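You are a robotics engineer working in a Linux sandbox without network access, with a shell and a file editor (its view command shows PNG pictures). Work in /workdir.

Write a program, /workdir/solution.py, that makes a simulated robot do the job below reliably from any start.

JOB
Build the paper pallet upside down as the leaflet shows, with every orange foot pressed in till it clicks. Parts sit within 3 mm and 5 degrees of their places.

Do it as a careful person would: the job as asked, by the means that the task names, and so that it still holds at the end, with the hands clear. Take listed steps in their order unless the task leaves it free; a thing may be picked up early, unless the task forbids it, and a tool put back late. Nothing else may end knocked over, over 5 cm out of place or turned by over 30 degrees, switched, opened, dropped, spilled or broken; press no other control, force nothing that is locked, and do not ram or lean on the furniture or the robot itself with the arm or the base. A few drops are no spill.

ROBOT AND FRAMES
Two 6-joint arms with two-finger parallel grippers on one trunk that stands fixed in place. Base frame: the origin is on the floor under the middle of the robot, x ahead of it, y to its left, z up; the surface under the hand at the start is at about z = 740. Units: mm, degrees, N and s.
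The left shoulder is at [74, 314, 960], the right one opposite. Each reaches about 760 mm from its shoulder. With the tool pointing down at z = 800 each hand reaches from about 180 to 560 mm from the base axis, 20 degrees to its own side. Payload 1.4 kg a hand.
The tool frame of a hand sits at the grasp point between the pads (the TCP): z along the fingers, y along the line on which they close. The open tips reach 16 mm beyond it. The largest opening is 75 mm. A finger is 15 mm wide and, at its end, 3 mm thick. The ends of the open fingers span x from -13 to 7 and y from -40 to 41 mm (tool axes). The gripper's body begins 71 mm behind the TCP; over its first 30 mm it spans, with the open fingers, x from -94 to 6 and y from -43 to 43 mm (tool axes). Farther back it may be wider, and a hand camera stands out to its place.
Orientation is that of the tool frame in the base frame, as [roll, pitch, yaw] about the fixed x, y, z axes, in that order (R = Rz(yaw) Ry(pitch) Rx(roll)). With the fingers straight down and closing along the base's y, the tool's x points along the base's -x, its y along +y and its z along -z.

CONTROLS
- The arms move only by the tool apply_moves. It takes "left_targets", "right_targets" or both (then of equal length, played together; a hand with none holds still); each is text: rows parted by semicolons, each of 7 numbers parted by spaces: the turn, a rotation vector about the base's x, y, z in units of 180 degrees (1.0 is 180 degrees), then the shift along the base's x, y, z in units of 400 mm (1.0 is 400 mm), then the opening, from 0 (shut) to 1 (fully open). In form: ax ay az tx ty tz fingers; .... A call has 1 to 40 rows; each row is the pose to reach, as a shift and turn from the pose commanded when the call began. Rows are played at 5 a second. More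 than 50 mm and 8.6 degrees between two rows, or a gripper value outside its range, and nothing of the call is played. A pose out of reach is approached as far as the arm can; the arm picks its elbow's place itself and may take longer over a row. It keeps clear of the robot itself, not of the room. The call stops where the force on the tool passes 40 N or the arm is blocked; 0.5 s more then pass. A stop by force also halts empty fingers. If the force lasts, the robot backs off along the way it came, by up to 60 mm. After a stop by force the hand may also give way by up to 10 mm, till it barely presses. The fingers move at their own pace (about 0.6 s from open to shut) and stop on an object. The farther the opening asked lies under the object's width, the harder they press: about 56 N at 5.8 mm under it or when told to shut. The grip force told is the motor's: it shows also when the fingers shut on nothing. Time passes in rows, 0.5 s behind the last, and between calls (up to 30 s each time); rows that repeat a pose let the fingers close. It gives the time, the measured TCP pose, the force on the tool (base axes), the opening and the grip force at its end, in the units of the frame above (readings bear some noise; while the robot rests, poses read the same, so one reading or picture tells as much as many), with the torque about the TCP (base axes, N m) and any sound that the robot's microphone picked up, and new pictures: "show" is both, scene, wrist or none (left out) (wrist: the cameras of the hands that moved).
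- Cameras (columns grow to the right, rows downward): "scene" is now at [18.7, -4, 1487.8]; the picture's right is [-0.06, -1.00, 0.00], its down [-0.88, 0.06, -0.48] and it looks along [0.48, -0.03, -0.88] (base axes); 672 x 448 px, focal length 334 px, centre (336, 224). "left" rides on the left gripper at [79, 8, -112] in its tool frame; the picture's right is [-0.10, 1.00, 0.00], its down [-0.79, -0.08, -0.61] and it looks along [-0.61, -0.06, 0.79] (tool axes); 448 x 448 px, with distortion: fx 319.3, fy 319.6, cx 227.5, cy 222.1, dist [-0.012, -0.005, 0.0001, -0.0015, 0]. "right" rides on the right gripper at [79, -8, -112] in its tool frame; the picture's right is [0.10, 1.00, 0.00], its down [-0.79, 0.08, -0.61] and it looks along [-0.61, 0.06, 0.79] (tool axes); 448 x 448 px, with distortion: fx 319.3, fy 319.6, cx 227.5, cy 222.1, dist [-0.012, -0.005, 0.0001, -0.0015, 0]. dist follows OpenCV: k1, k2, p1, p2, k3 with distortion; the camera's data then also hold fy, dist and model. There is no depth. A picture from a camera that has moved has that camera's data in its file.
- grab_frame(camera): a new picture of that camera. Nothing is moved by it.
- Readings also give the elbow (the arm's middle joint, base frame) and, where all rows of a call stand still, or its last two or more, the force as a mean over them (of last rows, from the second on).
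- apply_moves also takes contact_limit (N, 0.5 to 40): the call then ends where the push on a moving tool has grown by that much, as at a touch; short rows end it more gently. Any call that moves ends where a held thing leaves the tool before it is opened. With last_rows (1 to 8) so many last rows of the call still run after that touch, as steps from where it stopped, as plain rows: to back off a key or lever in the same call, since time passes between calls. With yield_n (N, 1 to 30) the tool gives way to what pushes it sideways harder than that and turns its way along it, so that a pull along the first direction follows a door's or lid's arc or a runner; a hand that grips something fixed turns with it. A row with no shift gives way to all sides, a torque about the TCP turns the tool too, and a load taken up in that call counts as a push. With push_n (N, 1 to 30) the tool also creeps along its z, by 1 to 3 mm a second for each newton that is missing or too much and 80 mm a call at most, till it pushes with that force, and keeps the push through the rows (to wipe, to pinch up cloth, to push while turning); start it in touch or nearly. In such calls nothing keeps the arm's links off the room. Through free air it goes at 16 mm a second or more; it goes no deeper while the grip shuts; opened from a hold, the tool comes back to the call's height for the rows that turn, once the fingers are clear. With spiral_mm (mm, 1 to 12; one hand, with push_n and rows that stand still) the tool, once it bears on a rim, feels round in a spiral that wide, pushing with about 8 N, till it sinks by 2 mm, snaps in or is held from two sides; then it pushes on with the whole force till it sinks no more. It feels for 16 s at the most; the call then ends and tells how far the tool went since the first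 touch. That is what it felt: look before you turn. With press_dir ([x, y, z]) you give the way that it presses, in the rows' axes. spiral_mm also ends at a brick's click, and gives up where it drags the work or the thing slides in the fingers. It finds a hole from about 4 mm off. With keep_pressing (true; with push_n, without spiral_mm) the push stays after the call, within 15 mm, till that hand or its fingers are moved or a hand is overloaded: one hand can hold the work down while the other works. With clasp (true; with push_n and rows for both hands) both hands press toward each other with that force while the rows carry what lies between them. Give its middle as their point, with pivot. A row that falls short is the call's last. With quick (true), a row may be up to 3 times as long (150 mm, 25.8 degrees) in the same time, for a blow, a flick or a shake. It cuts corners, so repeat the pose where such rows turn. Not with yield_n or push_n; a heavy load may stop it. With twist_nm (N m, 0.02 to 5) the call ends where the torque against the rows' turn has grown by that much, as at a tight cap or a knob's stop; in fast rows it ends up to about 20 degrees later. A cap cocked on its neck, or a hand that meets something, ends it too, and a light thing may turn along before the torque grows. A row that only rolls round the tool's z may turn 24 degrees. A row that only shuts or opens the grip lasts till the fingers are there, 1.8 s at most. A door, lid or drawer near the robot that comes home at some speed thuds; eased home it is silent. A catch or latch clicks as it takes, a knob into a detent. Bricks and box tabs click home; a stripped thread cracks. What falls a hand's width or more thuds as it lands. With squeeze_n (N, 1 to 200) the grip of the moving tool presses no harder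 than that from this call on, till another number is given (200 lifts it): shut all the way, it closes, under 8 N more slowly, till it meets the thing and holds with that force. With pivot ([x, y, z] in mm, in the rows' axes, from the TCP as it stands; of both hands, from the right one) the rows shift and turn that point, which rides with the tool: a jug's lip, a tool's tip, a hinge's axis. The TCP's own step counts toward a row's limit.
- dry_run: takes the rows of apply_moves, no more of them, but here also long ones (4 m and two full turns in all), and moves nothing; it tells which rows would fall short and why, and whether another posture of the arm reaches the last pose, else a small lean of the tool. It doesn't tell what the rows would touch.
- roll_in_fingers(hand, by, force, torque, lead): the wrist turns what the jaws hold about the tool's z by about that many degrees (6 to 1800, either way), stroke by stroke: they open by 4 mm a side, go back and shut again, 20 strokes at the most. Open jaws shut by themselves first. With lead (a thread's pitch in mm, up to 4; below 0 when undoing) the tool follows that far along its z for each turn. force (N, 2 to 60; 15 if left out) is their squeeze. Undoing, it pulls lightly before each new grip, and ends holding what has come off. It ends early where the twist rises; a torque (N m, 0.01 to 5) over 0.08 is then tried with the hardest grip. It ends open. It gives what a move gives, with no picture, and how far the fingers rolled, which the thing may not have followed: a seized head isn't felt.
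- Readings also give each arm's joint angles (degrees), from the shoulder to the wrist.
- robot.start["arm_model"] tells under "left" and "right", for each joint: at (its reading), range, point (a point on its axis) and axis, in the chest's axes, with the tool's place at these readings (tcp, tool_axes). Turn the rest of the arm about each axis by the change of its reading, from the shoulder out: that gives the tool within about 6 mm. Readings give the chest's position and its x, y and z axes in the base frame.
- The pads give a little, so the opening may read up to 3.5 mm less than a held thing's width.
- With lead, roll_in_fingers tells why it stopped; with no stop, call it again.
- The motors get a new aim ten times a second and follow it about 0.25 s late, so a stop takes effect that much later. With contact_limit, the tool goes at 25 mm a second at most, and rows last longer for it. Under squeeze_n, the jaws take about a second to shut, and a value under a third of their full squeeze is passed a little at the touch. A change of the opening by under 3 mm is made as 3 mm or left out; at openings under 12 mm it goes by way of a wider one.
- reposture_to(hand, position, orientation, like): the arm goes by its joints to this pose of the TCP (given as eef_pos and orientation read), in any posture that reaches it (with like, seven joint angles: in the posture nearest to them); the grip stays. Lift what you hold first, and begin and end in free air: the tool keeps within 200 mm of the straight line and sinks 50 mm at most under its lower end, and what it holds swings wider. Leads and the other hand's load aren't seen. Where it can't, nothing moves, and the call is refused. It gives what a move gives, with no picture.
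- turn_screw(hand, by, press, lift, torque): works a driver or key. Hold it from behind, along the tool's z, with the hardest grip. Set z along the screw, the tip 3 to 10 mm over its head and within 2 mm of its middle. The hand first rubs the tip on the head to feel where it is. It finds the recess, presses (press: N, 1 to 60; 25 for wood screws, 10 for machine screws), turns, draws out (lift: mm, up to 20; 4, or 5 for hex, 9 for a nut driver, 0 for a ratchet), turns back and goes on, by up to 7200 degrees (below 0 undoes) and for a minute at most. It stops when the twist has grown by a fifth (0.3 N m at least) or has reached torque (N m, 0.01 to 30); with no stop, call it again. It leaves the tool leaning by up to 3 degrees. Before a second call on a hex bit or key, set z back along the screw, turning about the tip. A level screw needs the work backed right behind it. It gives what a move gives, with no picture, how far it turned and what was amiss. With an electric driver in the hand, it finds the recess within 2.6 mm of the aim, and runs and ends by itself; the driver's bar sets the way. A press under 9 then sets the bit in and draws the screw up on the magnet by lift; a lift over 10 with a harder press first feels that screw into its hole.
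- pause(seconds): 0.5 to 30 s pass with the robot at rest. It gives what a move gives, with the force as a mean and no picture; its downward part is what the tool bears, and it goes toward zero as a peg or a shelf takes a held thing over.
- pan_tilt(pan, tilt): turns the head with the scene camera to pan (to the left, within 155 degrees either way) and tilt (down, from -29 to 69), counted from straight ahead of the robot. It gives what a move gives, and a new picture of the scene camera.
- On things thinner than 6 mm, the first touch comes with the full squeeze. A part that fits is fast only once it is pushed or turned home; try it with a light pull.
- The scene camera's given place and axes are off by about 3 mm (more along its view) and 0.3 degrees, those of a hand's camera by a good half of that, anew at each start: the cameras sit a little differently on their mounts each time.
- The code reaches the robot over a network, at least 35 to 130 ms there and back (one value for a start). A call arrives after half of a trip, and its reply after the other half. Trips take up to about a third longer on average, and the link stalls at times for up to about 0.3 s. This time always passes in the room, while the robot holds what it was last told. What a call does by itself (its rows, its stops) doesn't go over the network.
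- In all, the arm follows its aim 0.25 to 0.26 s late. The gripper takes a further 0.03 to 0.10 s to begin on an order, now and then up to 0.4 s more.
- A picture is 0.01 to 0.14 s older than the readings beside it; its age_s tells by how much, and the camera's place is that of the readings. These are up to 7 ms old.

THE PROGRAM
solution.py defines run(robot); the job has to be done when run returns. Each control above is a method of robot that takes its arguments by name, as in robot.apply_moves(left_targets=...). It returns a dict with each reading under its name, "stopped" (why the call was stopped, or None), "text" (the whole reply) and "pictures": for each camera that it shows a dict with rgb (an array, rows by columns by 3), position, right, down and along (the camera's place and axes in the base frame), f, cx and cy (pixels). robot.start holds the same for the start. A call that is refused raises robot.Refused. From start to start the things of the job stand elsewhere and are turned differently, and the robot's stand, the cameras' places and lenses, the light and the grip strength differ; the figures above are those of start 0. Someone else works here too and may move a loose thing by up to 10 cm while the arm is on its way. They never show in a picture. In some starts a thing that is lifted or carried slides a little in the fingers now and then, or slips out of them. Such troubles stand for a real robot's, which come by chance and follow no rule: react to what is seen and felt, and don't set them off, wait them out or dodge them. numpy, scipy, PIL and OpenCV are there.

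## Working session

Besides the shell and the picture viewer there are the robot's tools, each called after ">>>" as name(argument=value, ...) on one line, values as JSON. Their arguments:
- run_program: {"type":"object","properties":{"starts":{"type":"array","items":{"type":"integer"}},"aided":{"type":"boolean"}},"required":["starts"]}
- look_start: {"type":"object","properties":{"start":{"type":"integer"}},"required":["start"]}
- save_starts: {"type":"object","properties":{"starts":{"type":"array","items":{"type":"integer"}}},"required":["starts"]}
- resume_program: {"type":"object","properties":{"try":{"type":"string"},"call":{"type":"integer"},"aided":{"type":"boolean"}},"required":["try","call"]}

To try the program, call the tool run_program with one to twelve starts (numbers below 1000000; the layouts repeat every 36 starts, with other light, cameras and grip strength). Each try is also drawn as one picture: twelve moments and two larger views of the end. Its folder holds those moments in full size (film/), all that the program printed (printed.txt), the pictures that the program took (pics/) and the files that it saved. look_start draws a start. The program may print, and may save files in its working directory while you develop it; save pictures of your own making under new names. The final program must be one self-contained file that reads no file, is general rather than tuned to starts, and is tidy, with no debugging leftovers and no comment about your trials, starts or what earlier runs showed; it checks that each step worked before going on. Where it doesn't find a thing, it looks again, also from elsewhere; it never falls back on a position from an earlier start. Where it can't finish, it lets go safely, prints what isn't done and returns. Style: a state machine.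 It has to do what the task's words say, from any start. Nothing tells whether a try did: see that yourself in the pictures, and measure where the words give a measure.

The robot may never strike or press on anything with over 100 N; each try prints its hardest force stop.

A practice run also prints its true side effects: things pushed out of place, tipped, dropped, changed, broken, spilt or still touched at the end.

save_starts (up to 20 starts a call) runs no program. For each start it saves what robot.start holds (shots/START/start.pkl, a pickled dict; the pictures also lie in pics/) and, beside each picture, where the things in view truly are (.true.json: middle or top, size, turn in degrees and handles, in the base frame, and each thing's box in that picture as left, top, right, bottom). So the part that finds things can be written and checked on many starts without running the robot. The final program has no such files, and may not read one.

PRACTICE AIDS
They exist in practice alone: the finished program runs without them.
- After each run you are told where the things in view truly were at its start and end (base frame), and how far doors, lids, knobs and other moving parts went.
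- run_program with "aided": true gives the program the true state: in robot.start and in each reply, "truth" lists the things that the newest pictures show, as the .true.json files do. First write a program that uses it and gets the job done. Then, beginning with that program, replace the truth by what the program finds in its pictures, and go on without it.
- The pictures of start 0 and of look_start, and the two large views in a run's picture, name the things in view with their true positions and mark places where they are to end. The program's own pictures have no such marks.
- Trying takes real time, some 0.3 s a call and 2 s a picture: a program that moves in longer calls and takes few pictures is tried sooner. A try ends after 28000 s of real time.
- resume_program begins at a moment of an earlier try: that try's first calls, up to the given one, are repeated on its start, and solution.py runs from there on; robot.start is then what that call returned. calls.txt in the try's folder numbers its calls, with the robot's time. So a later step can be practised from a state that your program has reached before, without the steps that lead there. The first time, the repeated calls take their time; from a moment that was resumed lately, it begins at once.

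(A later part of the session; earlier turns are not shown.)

View /workdir/dev/a.png

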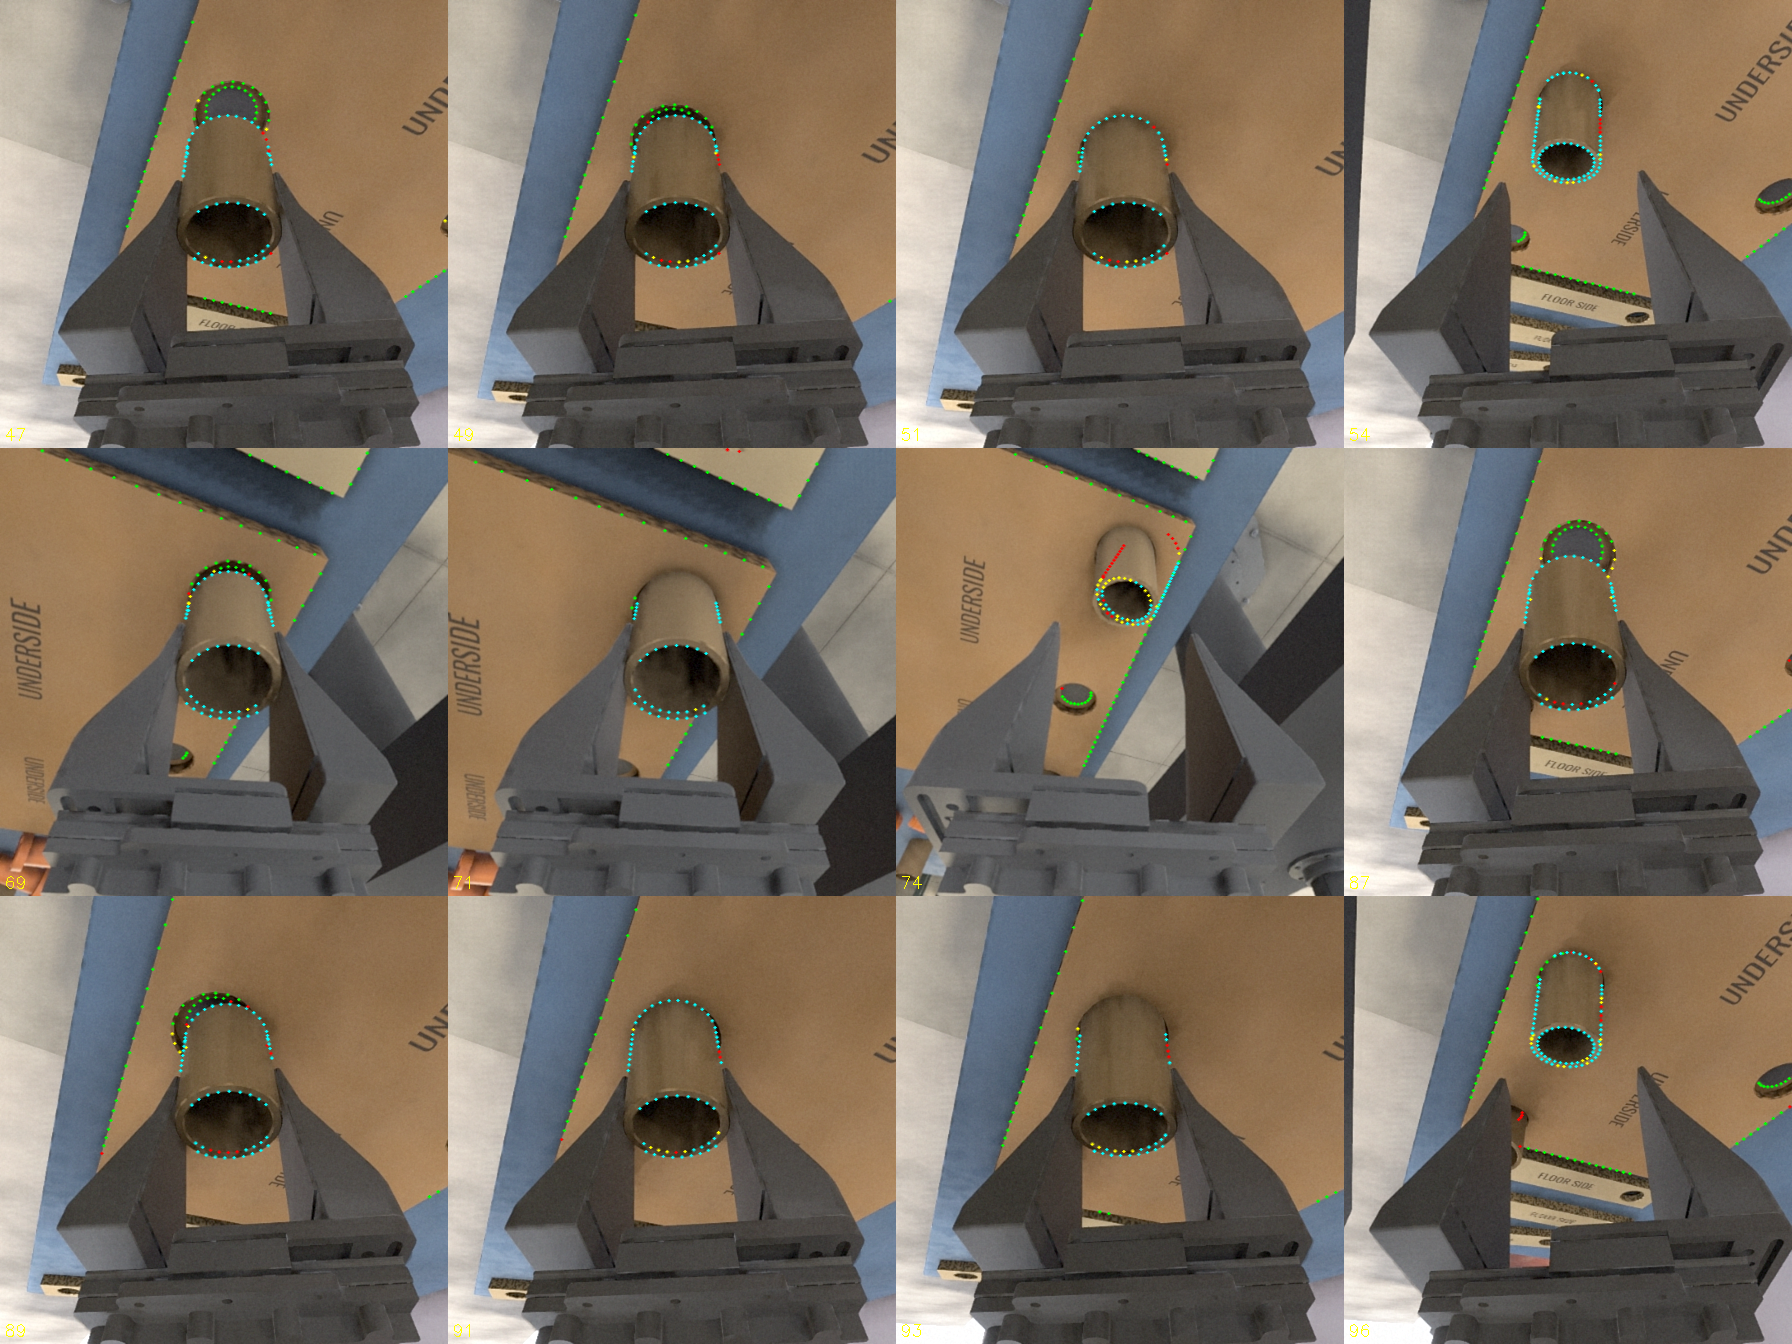

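```bash
cd /workdir && wc -l src/*.py dev/*.py && cat src/a_geom.py src/b_arm.py
```

```text
   149 src/a_geom.py
   214 src/b_arm.py
   182 src/c_parts.py
   273 src/d_view.py
   168 src/e_plan.py
   154 src/f_survey.py
   177 src/g_pallet.py
   188 src/h_planner.py
   254 src/i_hand.py
   175 src/j_job.py
     8 dev/a1.py
     5 dev/build.py
    33 dev/c0.py
    18 dev/cal1.py
    45 dev/cal2.py
    36 dev/cal3.py
    16 dev/cal4.py
    32 dev/e1.py
    32 dev/e2.py
    31 dev/e3.py
    34 dev/e4.py
     6 dev/e5.py
    27 dev/e6.py
     9 dev/e7.py
    13 dev/e8.py
     4 dev/ed.py
    17 dev/g0.py
    15 dev/h1.py
     8 dev/h2.py
    43 dev/harness.py
    30 dev/k0.py
     7 dev/lib.py
    76 dev/lib0.py
    19 dev/mont.py
    24 dev/ov.py
    12 dev/p1.py
    29 dev/p2.py
    13 dev/p3.py
    20 dev/p4.py
    21 dev/p5.py
    23 dev/rv.py
    30 dev/s1.py
    16 dev/s2.py
    16 dev/sheet.py
    11 dev/t1.py
    13 dev/t2.py
     6 dev/t3.py
    11 dev/t4.py
    11 dev/t5.py
     7 dev/t6.py
    75 dev/v0.py
    62 dev/x0.py
    75 dev/x1.py
  2973 total
import math

import cv2
import numpy as np
from scipy.spatial.transform import Rotation

UP = np.array([0.0, 0.0, 1.0])


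# ---------------------------------------------------------------- geometry
# Poses are 4 x 4 matrices; lengths are in mm and angles in degrees.

def unit(v):
    v = np.asarray(v, float)
    return v / np.maximum(np.linalg.norm(v, axis=-1, keepdims=True), 1e-9)


def rot_x(a):
    c, s = math.cos(math.radians(a)), math.sin(math.radians(a))
    return np.array([[1.0, 0, 0], [0, c, -s], [0, s, c]])


def rot_y(a):
    c, s = math.cos(math.radians(a)), math.sin(math.radians(a))
    return np.array([[c, 0, s], [0, 1.0, 0], [-s, 0, c]])


def rot_z(a):
    c, s = math.cos(math.radians(a)), math.sin(math.radians(a))
    return np.array([[c, -s, 0], [s, c, 0], [0, 0, 1.0]])


def rot(vector):
    return cv2.Rodrigues(np.radians(np.asarray(vector, float)))[0]


def turn_of(matrix):
    return Rotation.from_matrix(matrix[:3, :3]).as_rotvec(degrees=True)


def pose(place=(0, 0, 0), turn=None):
    out = np.eye(4)
    out[:3, 3] = place
    if turn is not None:
        out[:3, :3] = turn
    return out


def inverse(T):
    return pose(-T[:3, :3].T @ T[:3, 3], T[:3, :3].T)


def carry(T, points):
    return np.asarray(points, float) @ T[:3, :3].T + T[:3, 3]


def shifted(T, by):
    return pose(T[:3, 3] + by, T[:3, :3])


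def nudged(T, twist):
    """T shifted and turned about its origin, both in the outer frame's axes."""
    return pose(T[:3, 3] + twist[:3], rot(twist[3:]) @ T[:3, :3])


def twist_between(start, end):
    return np.r_[end[:3, 3] - start[:3, 3], turn_of(end[:3, :3] @ start[:3, :3].T)]


def angle_between(a, b):
    return math.degrees(math.acos(min(1.0, max(-1.0, float(unit(a) @ unit(b))))))


def heading(v):
    return math.degrees(math.atan2(v[1], v[0]))


def swing(a, b):
    """The least turn that takes direction a to direction b."""
    return rot(unit(np.cross(a, b)) * angle_between(a, b))


# -------------------------------------------------------------- kinematics

SIDES = {"left": 1, "right": -1}
JOINT_LOW = np.array([-148.0, -88, 2, -88, 2, -118])
JOINT_HIGH = np.array([173.0, 118, 175, 88, 178, 118])
SHOULDER_OUT, UPPER_ARM, FOREARM, WRIST = 20.0, 264.0, np.array([-60.0, 0, 245]), 73.75
TCP_FROM_WRIST = np.array([44.0, 0, 166.57])
FOREARM_LENGTH = float(np.linalg.norm(FOREARM))
FOREARM_BEND = math.degrees(math.atan2(-FOREARM[0], FOREARM[2]))
LONGEST_REACH = UPPER_ARM + FOREARM_LENGTH - 1.8


def arm_base(side):
    return np.array([60.0, 300.0 * SIDES[side], 960.0])


def arm_chain(side, q):
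    """The tool's pose and the places of shoulder, elbow and both wrist joints."""
    sign = SIDES[side]
    plane = rot_z(-sign * q[0])
    shoulder = arm_base(side) + plane[:, 0] * SHOULDER_OUT
    elbow = shoulder + plane @ rot_y(q[1])[:, 2] * UPPER_ARM
    pitch = elbow + plane @ rot_y(q[1] + q[2]) @ FOREARM
    turn = plane @ rot_y(q[1] + q[2] + q[3])
    wrist = pitch + turn[:, 2] * WRIST
    turn = turn @ rot_x(-sign * (q[4] - 90)) @ rot_z(-sign * q[5])
    return pose(wrist + turn @ TCP_FROM_WRIST, turn), np.array([shoulder, elbow, pitch, wrist])


def forward(side, q):
    return arm_chain(side, q)[0]


def arm_plane(side, T):
    """For tool poses: the arm's azimuth, the wrist's pitch, and how far out and up the forearm's end lies."""
    R = T[..., :3, :3]
    wrist = T[..., :3, 3] - R @ TCP_FROM_WRIST - arm_base(side)
    azimuth = np.arctan2(wrist[..., 1], wrist[..., 0])
    pitch = np.arctan2(R[..., 0, 2] * np.cos(azimuth) + R[..., 1, 2] * np.sin(azimuth), R[..., 2, 2]) % (2 * np.pi)
    out = np.hypot(wrist[..., 0], wrist[..., 1]) - SHOULDER_OUT - WRIST * np.sin(pitch)
    return azimuth, pitch, out, wrist[..., 2] - WRIST * np.cos(pitch)


def overreach(side, T):
    """The shifts by which tool poses lie beyond the arm's reach."""
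    azimuth, _, out, up = arm_plane(side, T)
    excess = np.maximum(1 - LONGEST_REACH / np.hypot(out, up), 0)
    return np.stack([out * np.cos(azimuth), out * np.sin(azimuth), up], axis=-1) * excess[..., None]


def backward(side, T):
    """Joint angles, elbow up, for a tool pose or a stack of them; beyond reach the arm falls short."""
    sign = SIDES[side]
    azimuth, pitch, out, up = arm_plane(side, T)
    across = T[..., 1, :3] * np.cos(azimuth)[..., None] - T[..., 0, :3] * np.sin(azimuth)[..., None]
    span = np.clip(np.hypot(out, up), 50, LONGEST_REACH)
    elbow = np.arccos((span ** 2 - UPPER_ARM ** 2 - FOREARM_LENGTH ** 2) / (2 * UPPER_ARM * FOREARM_LENGTH))
    shoulder = np.arctan2(out, up) - np.arctan2(FOREARM_LENGTH * np.sin(elbow), UPPER_ARM + FOREARM_LENGTH * np.cos(elbow))
    elbow = elbow + math.radians(FOREARM_BEND)
    return np.degrees(np.stack([-sign * azimuth, shoulder, elbow, pitch - shoulder - elbow,
                                np.pi / 2 + sign * np.arcsin(np.clip(across[..., 2], -1, 1)),
                                -sign * np.arctan2(across[..., 0], across[..., 1])], axis=-1))


def joint_room(q):
    """Degrees left to the nearest joint stop."""
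    return np.minimum(q - JOINT_LOW, JOINT_HIGH - q).min(axis=-1)


# --------------------------------------------------------------------- arm

class Calibration:
    """Kalman filter on how the true tool pose differs from the one that is read.

    State: joint offsets (6), passing joint errors (6), base shift and tilt (6),
    tool shift and turn (6) and sag of shoulder, elbow and wrist (3).
    """

    PASSING = slice(6, 12)
    SPREAD = np.r_[1, 1.5, 2, 2, 2, 3, [0.18] * 6, 6, 6, 3, 0.3, 0.3, 0.01, 2, 2, 2, 0.3, 0.3, 0.01, 1, 1, 0.7]
    BACKLASH = np.array([0.17, 0.07, 0.07, 0.09, 0.09, 0.09])

    def __init__(self, side):
        self.side = side
        self.x = np.zeros(len(self.SPREAD))
        self.P = np.diag(self.SPREAD ** 2)

    def _joint_errors(self, q, way, x):
        sag = np.sin(np.radians(np.cumsum(q[1:4]) - [0, FOREARM_BEND, 0]))
        return x[:6] + x[self.PASSING] - self.BACKLASH * way + np.r_[0, x[24:27] * sag, 0, 0]

    def _frames(self, x):
        base = pose(arm_base(self.side))
        return nudged(base, x[12:18]) @ inverse(base), nudged(np.eye(4), x[18:24])

    def tool(self, q, way=0, x=None):
        """True tool pose at the readings q, reached with the joints moving that way."""
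        x = self.x if x is None else x
        base, tool = self._frames(x)
        return base @ forward(self.side, q + self._joint_errors(q, way, x)) @ tool

    def nominal(self, T):
        base, tool = self._frames(self.x)
        return inverse(base) @ T @ inverse(tool)

    def joints(self, T):
        """The readings at which the tool truly has the pose T (or a stack of poses)."""
        true = backward(self.side, self.nominal(T))
        sag = np.sin(np.radians(np.cumsum(true[..., 1:4], axis=-1) - [0, FOREARM_BEND, 0]))
        q = true - self.x[:6] - self.x[self.PASSING]
        q[..., 1:4] -= self.x[24:27] * sag
        return q

    def travelled(self, by):
        keep = np.ones(len(self.x))
        keep[self.PASSING] = np.exp(-np.abs(by).max() / 40 - np.minimum(np.abs(by), 1) * 0.1)
        self.x *= keep
        self.P = self.P * np.outer(keep, keep) + np.diag((1 - keep ** 2) * self.SPREAD ** 2)

    def _slope(self, q, way):
        here = self.tool(q, way)
        steps = np.eye(len(self.x)) * 0.01
        return np.array([twist_between(here, self.tool(q, way, self.x + s)) for s in steps]).T / 0.01

    def doubt(self, q, way):
        slope = self._slope(q, way)
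        return slope @ self.P @ slope.T

    def learn(self, q, way, seen, doubt_after):
        """Takes in a tool pose and its covariance that were fitted from the present doubt."""
        slope = self._slope(q, way)
        before = slope @ self.P @ slope.T
        gain = self.P @ slope.T @ np.linalg.inv(before)
        for _ in range(3):
            self.x = self.x + gain @ twist_between(self.tool(q, way), seen)
        self.P = self.P - gain @ (before - doubt_after) @ gain.T


class Mishap(Exception):
    """A step did not go as meant."""


class Link:
    """The robot's controls, with the last readings and all that was heard."""

    def __init__(self, robot):
        self.robot, self.reply, self.sounds, self.arms = robot, robot.start, [], []

    def call(self, name, **arguments):
        reply = getattr(self.robot, name)(**arguments)
        logcall(name, arguments, reply)  #DEV
        if reply.get("heard"):
            self.sounds.append(str(reply["heard"]))
        if "left_eef_pos" in reply:
            self.reply = reply
            for arm in self.arms:
                arm.refresh()
        return reply

    def view(self, camera):
        return View(self.call("grab_frame", camera=camera)["pictures"][camera])


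class Arm:
    """Moves one arm by true tool poses, leading each joint by what its friction holds back."""

    STIFFNESS = np.array([80.0, 80, 80, 40, 40, 40])

    def __init__(self, link, side):
        self.link, self.side = link, side
        self.calibration = Calibration(side)
        self.q = self._read_joints()
        self.aim, self.aim_known = self.q.copy(), True
        self.way = np.zeros(6)
        self.bias = np.array([0, -0.2, -0.1, -0.1, 0, 0])
        self.drag = np.array([0.45, 1.2, 0.8, 0.8, 0.65, 0.6])
        self.opening = 75.0
        link.arms.append(self)

    def _read_joints(self):
        return np.delete(np.array(self.link.reply[self.side + "_joint angles"], float), 2)

    def refresh(self):
        """Takes the joints from the pose reading, which is finer than the joint readings."""
        read = self._read_joints()
        fine = backward(self.side, self.read_pose())
        q = np.clip(fine, read - 0.06, read + 0.06) if np.all(np.abs(fine - read) < 1) else read
        self.calibration.travelled(np.where(np.abs(q - self.q) > 0.1, q - self.q, 0))
        self.way = np.clip(self.way + (q - self.q) / 0.2, -1, 1)
        self.q = q

    def read_pose(self):
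        reply = self.link.reply
        turn = Rotation.from_euler("xyz", reply[self.side + "_orientation"], degrees=True)
        return pose(reply[self.side + "_eef_pos"], turn.as_matrix())

    @property
    def tool(self):
        return self.calibration.tool(self.q, self.way)

    @property
    def width(self):
        return self.link.reply[self.side + "_width"]

    @property
    def force(self):
        return np.array(self.link.reply[self.side + "_force"])

    def _rows_between(self, last, aim):
        count = 1
        while True:
            rows = [last + (aim - last) * k / count for k in range(count + 1)]
            poses = [forward(self.side, row) for row in rows]
            steps = np.array([twist_between(a, b) for a, b in zip(poses, poses[1:])])
            excess = max(np.linalg.norm(steps[:, :3], axis=1).max() / 48, np.linalg.norm(steps[:, 3:], axis=1).max() / 8.4)
            if excess <= 1:
                return rows[1:]
            count = max(count + 1, int(count * excess))

    def play(self, aims, **options):
        """Plays joint aims as rows."""
        rows = [row for last, aim in zip([self.aim] + list(aims), aims) for row in self._rows_between(last, aim)]
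        for first in range(0, len(rows), 40):
            batch, origin = rows[first:first + 40], forward(self.side, self.aim)
            steps = [twist_between(origin, forward(self.side, aim)) for aim in batch]
            text = "; ".join(" ".join("%.5f" % v for v in (*s[3:] / 180, *s[:3] / 400, self.opening / 75)) for s in steps)
            reply = self.link.call("apply_moves", **{self.side + "_targets": text}, **options)
            self.aim = batch[-1]
            if reply["stopped"] or any("out of reach" in key for key in reply):
                self.aim, self.aim_known = self.q + self.bias, False
                raise Mishap("the %s arm stopped: %s" % (self.side, reply["stopped"] or "out of reach"))

    def lead(self, q):
        """How far each joint's aim has to run ahead of it; the shoulder rubs harder the more it bears."""
        out = np.linalg.norm(arm_chain(self.side, q)[1][3, :2] - arm_base(self.side)[:2])
        return self.drag * [1, max(out, 230) / 340, 1, 1, 1, 1]

    def follow(self, path, rest=1, free=True):
        """Leads the joints through these angles; in free air it learns from where they come to rest."""
        play = self.calibration.BACKLASH
        aims, last, way = [], self.q - play * self.way, self.way * 0.6
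        for q in path:
            moving = np.abs(q - last) > 0.08
            way, last = np.where(moving, np.sign(q - last), way), np.where(moving, q, last)
            aims.append(np.clip(last + self.bias + way * (self.lead(q) + play), JOINT_LOW + 0.3, JOINT_HIGH - 0.3))
        self.play(aims + aims[-1:] * rest)
        if free and self.aim_known:
            miss = np.where(np.abs(way) == 1, np.clip(last + way * play - self.q, -1, 1), 0)
            self.bias += 0.3 * miss
            self.drag = np.clip(self.drag + 0.08 * way * miss, 0.2, 1.8)
        elif free:
            self.aim, self.aim_known = self.q + self.bias + way * self.lead(self.q), True

    def line(self, start, goal, step):
        """Joint angles along the straight way between two tool poses."""
        twist = twist_between(start, goal)
        count = int(max(np.linalg.norm(twist[:3]), 4 * np.linalg.norm(twist[3:])) / step) + 1
        return list(self.calibration.joints(np.array([nudged(start, twist * k / count) for k in range(1, count + 1)])))

    def glide(self, goal, step=12.0, free=True):
        self.follow(self.line(self.tool, goal, step), free=free)

    def descend(self, goal, height):
        """Comes down to a pose from this height, each time in the same way, so that its miss repeats."""
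        top = raised(goal, height)
        rise = self.line(self.tool, raised(self.tool, max(0.0, top[2, 3] - self.tool[2, 3])), 12)
        way_down = self.line(top, goal, 3.5)
        start = self.calibration.joints(top)
        still = np.abs(way_down[-1] - start) < 0.4
        aside = start - 0.8 * still * np.where(way_down[-1] - start < -0.05, -1, 1)
        self.follow(rise + [aside, aside, start] + way_down, free=False)

    def bearing(self, force):
        """The change of the joints' aims that makes the tool bear down with this force where it stands."""
        here = forward(self.side, self.q)
        rises = np.array([forward(self.side, self.q + step)[2, 3] - here[2, 3] for step in np.eye(6) * 0.01])
        return np.degrees(-force * rises / 1000 / math.radians(0.01) / self.STIFFNESS)

    def grip(self, opening, rows=4, **options):
        self.opening = opening
        self.play([self.aim] * rows, **options)
```

```bash
cd /workdir && cat src/c_parts.py src/d_view.py
```

```text
# ------------------------------------------------------------------- parts
# Each part's frame lies in its middle. Solids are (half sizes, centre height, round).

TABLE = 740.0
CORE_RADIUS, CORE_BORE, CORE_HALF = 22.0, 18.0, 30.0
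SHAFT_RADIUS, FLANGE_RADIUS, FOOT_HALF, FLANGE_UNDER = 17.0, 24.0, 41.0, 29.0
DECK_HALF, RUNNER_HALF = np.array([200.0, 150, 10]), np.array([150.0, 29, 8])
COLUMNS, HOLE_OUT = (-160.0, 0.0, 160.0), 110.0
RECESS_DEPTH, RECESS_RADIUS, DISC_RADIUS = 10.0, 23.3, 16.3
RUNNER_HOLE, RUNNER_BORE_DEPTH = 18.0, 6.0

# For each kind, the ways it can rest: the tilt of its axis and the height of its middle.
RESTS = {"deck": [(0, DECK_HALF[2])], "runner": [(0, RUNNER_HALF[2])], "core": [(0, CORE_HALF), (90, CORE_RADIUS)],
         "foot": [(0, FOOT_HALF), (84.1, 21.0), (180, FOOT_HALF)]}

SOLIDS = {
    "deck": [(DECK_HALF, 0.0, False)],
    "runner": [(RUNNER_HALF, 0.0, False)],
    "core": [(np.array([CORE_RADIUS, CORE_RADIUS, CORE_HALF]), 0.0, True)],
    "foot": [(np.array([SHAFT_RADIUS, SHAFT_RADIUS, 35.0]), -6.0, True),
             (np.array([FLANGE_RADIUS, FLANGE_RADIUS, 6.0]), 35.0, True)],
}

# Kinds of edge, by what tells their inner side from their outer side.
WARM, BRIGHT, DISC, ORANGE, PALE, TUBE, BORE = EDGE_KINDS = range(7)


def circle(centre, radius, count, kind, inward=False):
    angle = (np.arange(count) + 0.5) * 2 * np.pi / count
    out = np.c_[np.cos(angle), np.sin(angle), np.zeros(count)]
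    return np.c_[centre + radius * out, np.cross(UP, out), -out if inward else out, np.full(count, kind)]


def segment(start, end, outward, spacing, kind):
    start, end = np.asarray(start, float), np.asarray(end, float)
    count = max(2, int(np.linalg.norm(end - start) / spacing))
    along = (np.arange(count)[:, None] + 0.5) / count
    return np.c_[start + (end - start) * along, np.tile(np.r_[unit(end - start), unit(outward), kind], (count, 1))]


def rays_hit(solids, eye, points, grow=0.0, beyond=np.inf):
    """Which rays from the eye meet the solids, no farther than so much beyond their point."""
    way = points - eye
    reach = 1 + beyond / np.linalg.norm(way, axis=1)
    way = np.where(np.abs(way) < 1e-6, 1e-6, way)
    hit = np.zeros(len(points), bool)
    for half, height, is_round in solids:
        origin = eye - [0, 0, height]
        a, b = (-half - grow - origin) / way, (half + grow - origin) / way
        near, far = np.minimum(a, b).max(axis=1), np.maximum(a, b).min(axis=1)
        if is_round:
            square = (way[:, :2] ** 2).sum(axis=1)
            middle = -(way[:, :2] @ origin[:2]) / square
            room = middle ** 2 - (origin[:2] @ origin[:2] - (half[0] + grow) ** 2) / square
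            span = np.sqrt(np.maximum(room, 0))
            near, far = np.maximum(near, middle - span), np.minimum(far, middle + span)
        hit |= (near < far) & (far > 0) & (near < reach)
    return hit


class Part:
    """A thing on the table: its kind, its pose and the solids that it fills."""

    def __init__(self, kind, at, solids=None):
        self.kind, self.at = kind, at
        self.solids = solids or SOLIDS[kind]
        self.failures = 0

    @property
    def place(self):
        return self.at[:3, 3]

    @property
    def axis(self):
        return self.at[:3, 2]

    def distance(self, points):
        """Signed distance of points from the part's surface."""
        local = (points - self.place) @ self.at[:3, :3]
        best = np.inf
        for half, height, is_round in self.solids:
            gap = np.abs(local - [0, 0, height]) - half
            if is_round:
                gap = np.stack([np.hypot(local[..., 0], local[..., 1]) - half[0], gap[..., 2]], axis=-1)
            best = np.minimum(best, np.linalg.norm(np.maximum(gap, 0), axis=-1) + np.minimum(gap.max(axis=-1), 0))
        return best

    def hulls(self):
        """For each solid, points whose convex hull it is."""
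        out = []
        for half, height, is_round in self.solids:
            ring = circle(0, 1, 16, 0)[:, :2] if is_round else np.array([[1, 1], [1, -1], [-1, 1], [-1, -1]])
            points = np.array([(x, y, z) for x, y in ring for z in (-1, 1)]) * half + height * UP
            out.append(carry(self.at, points))
        return out

    @property
    def bottom(self):
        return min(hull[:, 2].min() for hull in self.hulls())

    def at_rest(self, floor):
        """The pose in which the part comes to rest when it is let go on a level surface."""
        lean = angle_between(self.axis, UP)
        lean = min(lean, 180 - lean) if self.kind == "core" else lean
        tilt, height = min(RESTS[self.kind], key=lambda rest: abs(rest[0] - lean))
        way = self.axis if 0 < tilt < 180 else self.at[:3, 0]
        return pose(np.r_[self.place[:2], floor + height], rot_z(heading(way)) @ rot_y(tilt))

    def bounds(self):
        """The lowest and the highest corner of a box round the part."""
        half = np.max([half + abs(height) * UP for half, height, _ in self.solids], axis=0)
        reach = np.abs(self.at[:3, :3]) @ half
        return self.place - reach, self.place + reach

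    def hides(self, eye, points, grow, beyond):
        back = inverse(self.at)
        return rays_hit(self.solids, carry(back, eye), carry(back, points), grow, beyond)

    def edges(self, eye):
        """Points, directions, outward normals and kinds of the edges seen from the eye."""
        local_eye = carry(inverse(self.at), eye)
        rows = getattr(self, "_%s_edges" % self.kind)(local_eye)
        turn = self.at[:3, :3].T
        points, along = carry(self.at, rows[:, :3]), rows[:, 3:6] @ turn
        normal = unit(np.cross(points - eye, along))
        normal *= np.where((normal * (rows[:, 6:9] @ turn)).sum(axis=1) < 0, -1, 1)[:, None]
        return points, along, normal, rows[:, 9].astype(int)

    @staticmethod
    def _board_edges(half, eye, spacing, free_kind):
        rows = []
        for out in np.array([[1.0, 0, 0], [-1, 0, 0], [0, 1, 0], [0, -1, 0]]):
            middle, run = (out + UP) * half, np.cross(UP, out) * (half - 3)
            wall_seen = (eye - middle) @ out > 0.1 * abs(eye[2])
            rows.append(segment(middle - run, middle + run, out, spacing, BRIGHT if wall_seen else free_kind))
        return rows

    def _deck_edges(self, eye):
        rows = self._board_edges(DECK_HALF, eye, 10, WARM)
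        for hole in [np.array([x, y, DECK_HALF[2]]) for x in COLUMNS for y in (-HOLE_OUT, HOLE_OUT)]:
            disc = circle(hole - RECESS_DEPTH * UP, DISC_RADIUS, 24, DISC, inward=True)
            at_mouth = disc[:, :3] + (eye - disc[:, :3]) * RECESS_DEPTH / (eye[2] - disc[0, 2])
            rows.append(disc[np.linalg.norm(at_mouth - hole, axis=1) < RECESS_RADIUS - 1.5])
            if np.linalg.norm(eye - hole) < 260:
                rows.append(circle(hole, RECESS_RADIUS, 24, BRIGHT, inward=True))
        return np.vstack(rows)

    def _runner_edges(self, eye):
        rows = self._board_edges(RUNNER_HALF, eye, 6, PALE)
        for x in (-HOLE_OUT, HOLE_OUT):
            rim = circle(np.array([x, 0, RUNNER_HALF[2]]), RUNNER_HOLE + 1, 24, PALE, inward=True)
            rows.append(rim)
        return np.vstack(rows)

    def _outline(self, eye, rims, tubes, kind):
        """The outline of a round part with these rims (height, radius) and walls (from, to, radius)."""
        rows = [circle(height * UP, radius, 32, kind) for height, radius in rims]
        away = max(np.hypot(eye[0], eye[1]), 1e-6)
        for low, high, radius in tubes:
            if away > radius + 1:
                for sense in (-1, 1):
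                    out = rot_z(heading(eye) + sense * math.degrees(math.acos(radius / away)))[:, 0]
                    rows.append(segment(radius * out + low * UP, radius * out + high * UP, out, 4, kind))
        rows = np.vstack(rows)
        normal = unit(np.cross(rows[:, :3] - eye, rows[:, 3:6]))
        normal *= np.sign((normal * (rows[:, :3] - np.clip(rows[:, 2:3], -25, 35) * UP)).sum(axis=1))[:, None]
        rows[:, 6:9] = normal
        return rows[~rays_hit(self.solids, eye, rows[:, :3] + 1.4 * normal)]

    def _core_edges(self, eye):
        rows = [self._outline(eye, [(-CORE_HALF, CORE_RADIUS), (CORE_HALF, CORE_RADIUS)],
                              [(-CORE_HALF, CORE_HALF, CORE_RADIUS)], TUBE)]
        if abs(eye[2]) - CORE_HALF > 0.3 * np.hypot(eye[0], eye[1]):
            rows.append(circle(np.sign(eye[2]) * CORE_HALF * UP, CORE_BORE, 28, BORE, inward=True))
        return np.vstack(rows)

    def _foot_edges(self, eye):
        rims = [(-FOOT_HALF, SHAFT_RADIUS - 1.5), (FLANGE_UNDER, FLANGE_RADIUS), (FOOT_HALF - 1, FLANGE_RADIUS - 0.3)]
        tubes = [(-FOOT_HALF + 4, FLANGE_UNDER, SHAFT_RADIUS), (FLANGE_UNDER, FOOT_HALF - 1, FLANGE_RADIUS)]
        return self._outline(eye, rims, tubes, ORANGE)


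# ---------------------------------------------------------------- pictures

def paint(plane, pixels, value):
    """Fills the convex hull of these pixels."""
    cv2.fillConvexPoly(plane, cv2.convexHull(np.round(pixels * 8).astype(np.int32)), value, shift=3)


class View:
    """A picture with its camera's lens and pose, and its colours made independent of brightness."""

    def __init__(self, picture):
        axes = np.array([picture["right"], picture["down"], picture["along"]], float).T
        self.camera = pose(picture["position"], Rotation.from_matrix(axes).as_matrix())
        self.focus = float(picture["f"])
        self.lens = np.array([[self.focus, 0, picture["cx"]], [0, picture.get("fy", self.focus), picture["cy"]], [0, 0, 1]])
        self.bend = np.array(picture.get("dist", np.zeros(5)), float)
        self.rgb = self._balanced(cv2.GaussianBlur(np.asarray(picture["rgb"], np.float32), (0, 0), 0.6))
        self.free = np.zeros(self.rgb.shape[:2], np.uint8)
        self.free[2:-2, 2:-2] = 1
        log = np.log(self.rgb + 6)
        self.warmth = log[..., 0] - log[..., 2]
        self.redness = log[..., 0] - log[..., 1]
        self.light = log[..., 1]

    @staticmethod
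    def _balanced(rgb):
        """Takes out the colour cast, as far as the blue table shows it."""
        red, green, blue = np.log(rgb[::3, ::3].reshape(-1, 3).T + 6)
        table = (red - blue < -0.1) & (red - green < -0.03) & (green > 3.3)
        if table.sum() < 600:
            return rgb
        warmer = np.clip(-0.37 - np.percentile((red - blue)[table], 25), -0.08, 0.2)
        redder = np.clip(-0.19 - np.percentile((red - green)[table], 25), -0.04, 0.08)
        return rgb * np.exp([redder, 0, redder - warmer]).astype(np.float32)

    @property
    def eye(self):
        return self.camera[:3, 3]

    def pixels(self, points):
        local = (points - self.eye) @ self.camera[:3, :3]
        depth = np.maximum(local[..., 2], 1)
        x, y = np.clip(local[..., 0] / depth, -2, 2), np.clip(local[..., 1] / depth, -2, 2)
        k1, k2, p1, p2, k3 = self.bend
        r = x * x + y * y
        scale = 1 + r * (k1 + r * (k2 + r * k3))
        bent = np.stack([x * scale + 2 * p1 * x * y + p2 * (r + 2 * x * x),
                         y * scale + 2 * p2 * x * y + p1 * (r + 2 * y * y)], axis=-1)
        return bent * np.diag(self.lens)[:2] + self.lens[:2, 2]

    def rays(self, pixels):
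        flat = cv2.undistortPoints(np.asarray(pixels, float).reshape(-1, 1, 2), self.lens, self.bend)[:, 0]
        return unit(np.c_[flat, np.ones(len(flat))]) @ self.camera[:3, :3].T

    def on_level(self, pixels, height):
        rays = self.rays(pixels)
        return self.eye + rays * ((height - self.eye[2]) / np.minimum(rays[:, 2], -0.05))[:, None]

    @staticmethod
    def sample(plane, pixels, mode=cv2.INTER_LINEAR):
        grid = np.ascontiguousarray(pixels if pixels.ndim == 3 else pixels[None], np.float32)
        values = cv2.remap(plane, grid, None, mode)
        return values if pixels.ndim == 3 else values[0]

    def sees(self, pixels):
        return self.sample(self.free, pixels, cv2.INTER_NEAREST) > 0

    def edge_offsets(self, points, normals, kinds, reach):
        """Seeks each edge across its run. Gives which were found, and how far outward they lie, in pixels."""
        at = self.pixels(points)
        out = unit(self.pixels(points + 0.1 * normals) - at)
        steps = np.arange(-reach - 2.5, reach + 2.6, 0.5)
        line = at[:, None] + out[:, None] * steps[:, None]
        beside = np.c_[-out[:, 1], out[:, 0]][:, None]
        profile = sum(self.sample(self.rgb, line + k * beside) for k in (-1, 0, 1)) / 3
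        free = self.sees(line)
        inner = (profile[:, :-10] + profile[:, 1:-9] + profile[:, 2:-8] + profile[:, 3:-7]) / 4
        outer = (profile[:, 7:-3] + profile[:, 8:-2] + profile[:, 9:-1] + profile[:, 10:]) / 4
        score = edge_scores(np.log(inner + 6), np.log(outer + 6), kinds) * (free[:, :-10] & free[:, 10:])
        best = (score * (1 - 0.4 * (steps[5:-5] / reach) ** 2)).argmax(axis=1)
        each = np.arange(len(points))
        slope = ((profile[:, :-2] - profile[:, 2:]) * (inner - outer)[each, best][:, None]).sum(axis=2)
        near = best[:, None] + 4 + np.arange(-3, 4)
        weight = np.maximum(slope[each[:, None], near], 0) ** 2 + 1e-9
        offset = (weight * steps[1:-1][near]).sum(axis=1) / weight.sum(axis=1)
        found = self.rays(at + out * offset[:, None])
        return score[each, best] > 0.12, self.focus * (found * normals).sum(axis=1)


def ramp(value, low, high):
    return np.clip((value - low) / (high - low), 0, 1)


def edge_scores(inner, outer, kinds):
    """How well the step between two log colours suits each kind of edge."""
    step = inner - outer
    warmer, redder, brighter = step[..., 0] - step[..., 2], step[..., 0] - step[..., 1], step[..., 1]
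    warmth, redness = inner[..., 0] - inner[..., 2], inner[..., 0] - inner[..., 1]
    card = ramp(warmth, 0.1, 0.3) * ramp(redness, 0.62, 0.5)
    choices = {
        WARM: card * (0.8 * warmer + 0.3 * step[..., 0]),
        BRIGHT: card * brighter,
        DISC: card * warmer,
        ORANGE: ramp(redness, 0.35, 0.5) * 1.5 * redder,
        PALE: card * (0.8 * brighter + 0.25 * step[..., 0]),
        TUBE: card * np.maximum(warmer, 0.6 * np.abs(brighter) + np.maximum(redder, -2.2 * redder)),
        BORE: card * brighter * ramp(warmth - warmer, 0.0, 0.15),
    }
    return np.choose(kinds[:, None], [choices[kind] for kind in EDGE_KINDS])


class Freedom:
    """A way in which parts may lie off their assumed poses: twists about a centre, scaled to one sigma."""

    def __init__(self, parts, centre, twists):
        self.parts, self.centre, self.twists = parts, np.array(centre, float), np.array(twists, float).reshape(-1, 6).T

    @classmethod
    def level(cls, parts, shift, turn, lift=0.0, tilt=0.0):
        spread = np.diag([shift, shift, lift, tilt, tilt, turn])
        return cls(parts, parts[0].place, spread[np.diag(spread) > 0])

    def motion(self, amounts):
        return nudged(pose(self.centre), self.twists @ amounts) @ pose(-self.centre)

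    def velocities(self, points):
        turns = np.radians(self.twists[3:].T)
        return self.twists[:3].T + np.cross(turns, (points - self.centre)[:, None])


class Fit:
    """Fits the edges of parts to a picture. A freedom whose parts are None belongs to the camera."""

    EDGE_NOISE = 0.8

    def __init__(self, view, parts, freedoms, screens=()):
        self.view, self.parts, self.freedoms, self.screens = view, parts, freedoms, list(screens)
        self.first_camera = view.camera.copy()
        self.first_poses = [part.at.copy() for part in parts]
        ends = np.cumsum([0] + [f.twists.shape[1] for f in freedoms])
        self.spans = [slice(a, b) for a, b in zip(ends, ends[1:])]
        self.amounts = np.zeros(ends[-1])
        self.doubt = np.eye(ends[-1])
        self.shown, self.matched = np.zeros(len(parts)), np.zeros(len(parts))

    def apply(self, amounts):
        self.amounts = amounts
        self.view.camera = self.first_camera
        for part, at in zip(self.parts, self.first_poses):
            part.at = at
        for freedom, span in list(zip(self.freedoms, self.spans))[::-1]:
            motion = freedom.motion(amounts[span])
            if freedom.parts is None:
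                self.view.camera = motion @ self.view.camera
            for part in freedom.parts or ():
                part.at = motion @ part.at

    def undo(self):
        self.apply(np.zeros(len(self.amounts)))

    def visible_edges(self):
        """Edge points in sight with their normals, kinds, parts' numbers and velocities per freedom."""
        eye, found = self.view.eye, []
        for number, part in enumerate(self.parts):
            points, _, normals, kinds = part.edges(eye)
            keep = self.view.sees(self.view.pixels(points)) if len(points) else np.zeros(0, bool)
            if not keep.any():
                continue
            points, normals, kinds = points[keep], normals[keep], kinds[keep]
            keep = np.ones(len(points), bool)
            for other in self.parts + self.screens:
                if other is not part:
                    alike = other.kind == part.kind and part.kind != "runner"
                    keep &= ~other.hides(eye, points, -0.5 if other.kind == "deck" else 1.5, np.inf if alike else -2.5)
            speeds = np.zeros((len(points), len(self.amounts), 3))
            for freedom, span in zip(self.freedoms, self.spans):
                if freedom.parts is None:
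                    speeds[:, span] = -freedom.velocities(points)
                elif part in freedom.parts:
                    speeds[:, span] = freedom.velocities(points)
            found.append([a[keep] for a in (points, normals, kinds, np.full(len(points), number), speeds)])
        if sum(len(f[0]) for f in found) < 6:
            return None
        return [np.concatenate(column) for column in zip(*found)]

    def search(self, blur=3.0, rounds=6):
        """Finds the rough match from far off, by the colours on either side of the edges."""
        view, random = self.view, np.random.default_rng(0)
        planes = np.dstack([ramp(view.warmth, 0.15, 0.45) * ramp(view.redness, 0.62, 0.5), ramp(view.redness, 0.45, 0.6),
                            0.7 * view.light]).astype(np.float32)
        weights = {WARM: (1, 0, 0.2), BRIGHT: (0.3, 0, 0.8), DISC: (1, 0, 0), ORANGE: (0, 1, 0),
                   PALE: (0.5, 0, 0.8), TUBE: (1, 0, 0), BORE: (0, 0, 0.8)}
        weights = np.array([weights[kind] for kind in EDGE_KINDS], np.float32)
        best = self.amounts[None] + random.normal(size=(900, len(self.amounts)))
        best[0] = self.amounts
        for round_ in range(rounds):
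            edges = self.visible_edges()
            if edges is None:
                return self
            points, normals, kinds, _, speeds = edges
            width = max(1.0, blur * 0.8 ** round_)
            soft = cv2.GaussianBlur(planes, (0, 0), width * 0.7)
            out = unit(view.pixels(points + 0.1 * normals) - view.pixels(points)) * (width + 0.5)
            at = view.pixels(points + np.tensordot(best - self.amounts, speeds, (1, 1)))
            step = ((view.sample(soft, at - out) - view.sample(soft, at + out)) * weights[kinds]).sum(axis=2)
            score = (np.clip(step, -0.3, 0.7) * (view.sees(at - out) & view.sees(at + out))).sum(axis=1)
            best = best[np.argsort(0.25 * (best ** 2).sum(axis=1) - score)[:16]]
            self.apply(best[0])
            picks = random.integers(0, 16, (3, 250))
            best = np.vstack([best, best[picks[0]] + 0.6 * (best[picks[1]] - best[picks[2]])
                              + random.normal(size=(250, len(self.amounts))) * 0.25 * 0.6 ** round_])
        return self

    def refine(self, reaches=(6, 4, 3, 2, 2)):
        """Robust least squares on the edges found within these numbers of pixels."""
        prior = np.eye(len(self.amounts))
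        for reach in reaches:
            edges = self.visible_edges()
            if edges is None:
                self.shown[:], self.matched[:], self.doubt = 0, 0, prior
                break
            points, normals, kinds, owners, speeds = edges
            found, offsets = self.view.edge_offsets(points, normals, kinds, reach)
            scale = self.view.focus / np.linalg.norm(points - self.view.eye, axis=1)
            slopes = (speeds * normals[:, None]).sum(axis=2) * scale[:, None]
            step = np.zeros(len(self.amounts))
            for width in (reach, reach * 0.6, reach * 0.4, max(reach * 0.3, 1.0)):
                weight = found / (1 + ((offsets - slopes @ step) / width) ** 2) ** 2 / self.EDGE_NOISE ** 2
                self.doubt = np.linalg.inv(slopes.T @ (slopes * weight[:, None]) + prior)
                step = self.doubt @ (slopes.T @ (weight * offsets) - self.amounts)
            self.apply(self.amounts + step)
            good = found & (np.abs(offsets - slopes @ step) < 1.0)
            behind = self.view.sample(self.view.warmth, self.view.pixels(points + 3 * normals / scale[:, None]))
            telling = np.where((kinds == TUBE) & (behind > 0.15), 0.3, 1)
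            self.shown = np.bincount(owners, telling, len(self.parts))
            self.matched = np.bincount(owners, telling * good, len(self.parts))
            self.debug = (points, normals, kinds, owners, found, offsets - slopes @ step)  #DEV
        return self

    def share(self, part):
        """The share of the part's visible edges that were matched."""
        number = self.parts.index(part)
        return self.matched[number] / max(self.shown[number], 8)

    def count(self, part):
        return self.matched[self.parts.index(part)]

    def contradicts(self, part):
        """Whether much of the part should be in sight, and isn't there."""
        return self.shown[self.parts.index(part)] >= 25 and self.share(part) < 0.35

    def covariance(self, freedom):
        span = self.spans[self.freedoms.index(freedom)]
        return freedom.twists @ self.doubt[span, span] @ freedom.twists.T


def best_fit(view, part, freedoms, screens):
    """Fits one part with ever wider freedoms till it matches, searching for the last; gives the share matched."""
    start, best = part.at, (0.0, part.at)
    for freedom in freedoms:
        part.at = start
        fit = Fit(view, [part], [freedom], screens)
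        share = (fit.search() if freedom is freedoms[-1] else fit).refine((5, 4, 3, 2, 2)).share(part)
        say("      fit", round(share, 2), fit.shown, twist_between(start, part.at))  #DEV
        if share > best[0] + 0.07:
            best = (share, part.at)
            note("part", view, fit)  #DEV
        if best[0] > 0.8:
            break
    part.at = best[1] if best[0] > 0.45 else start
    return best[0]
```

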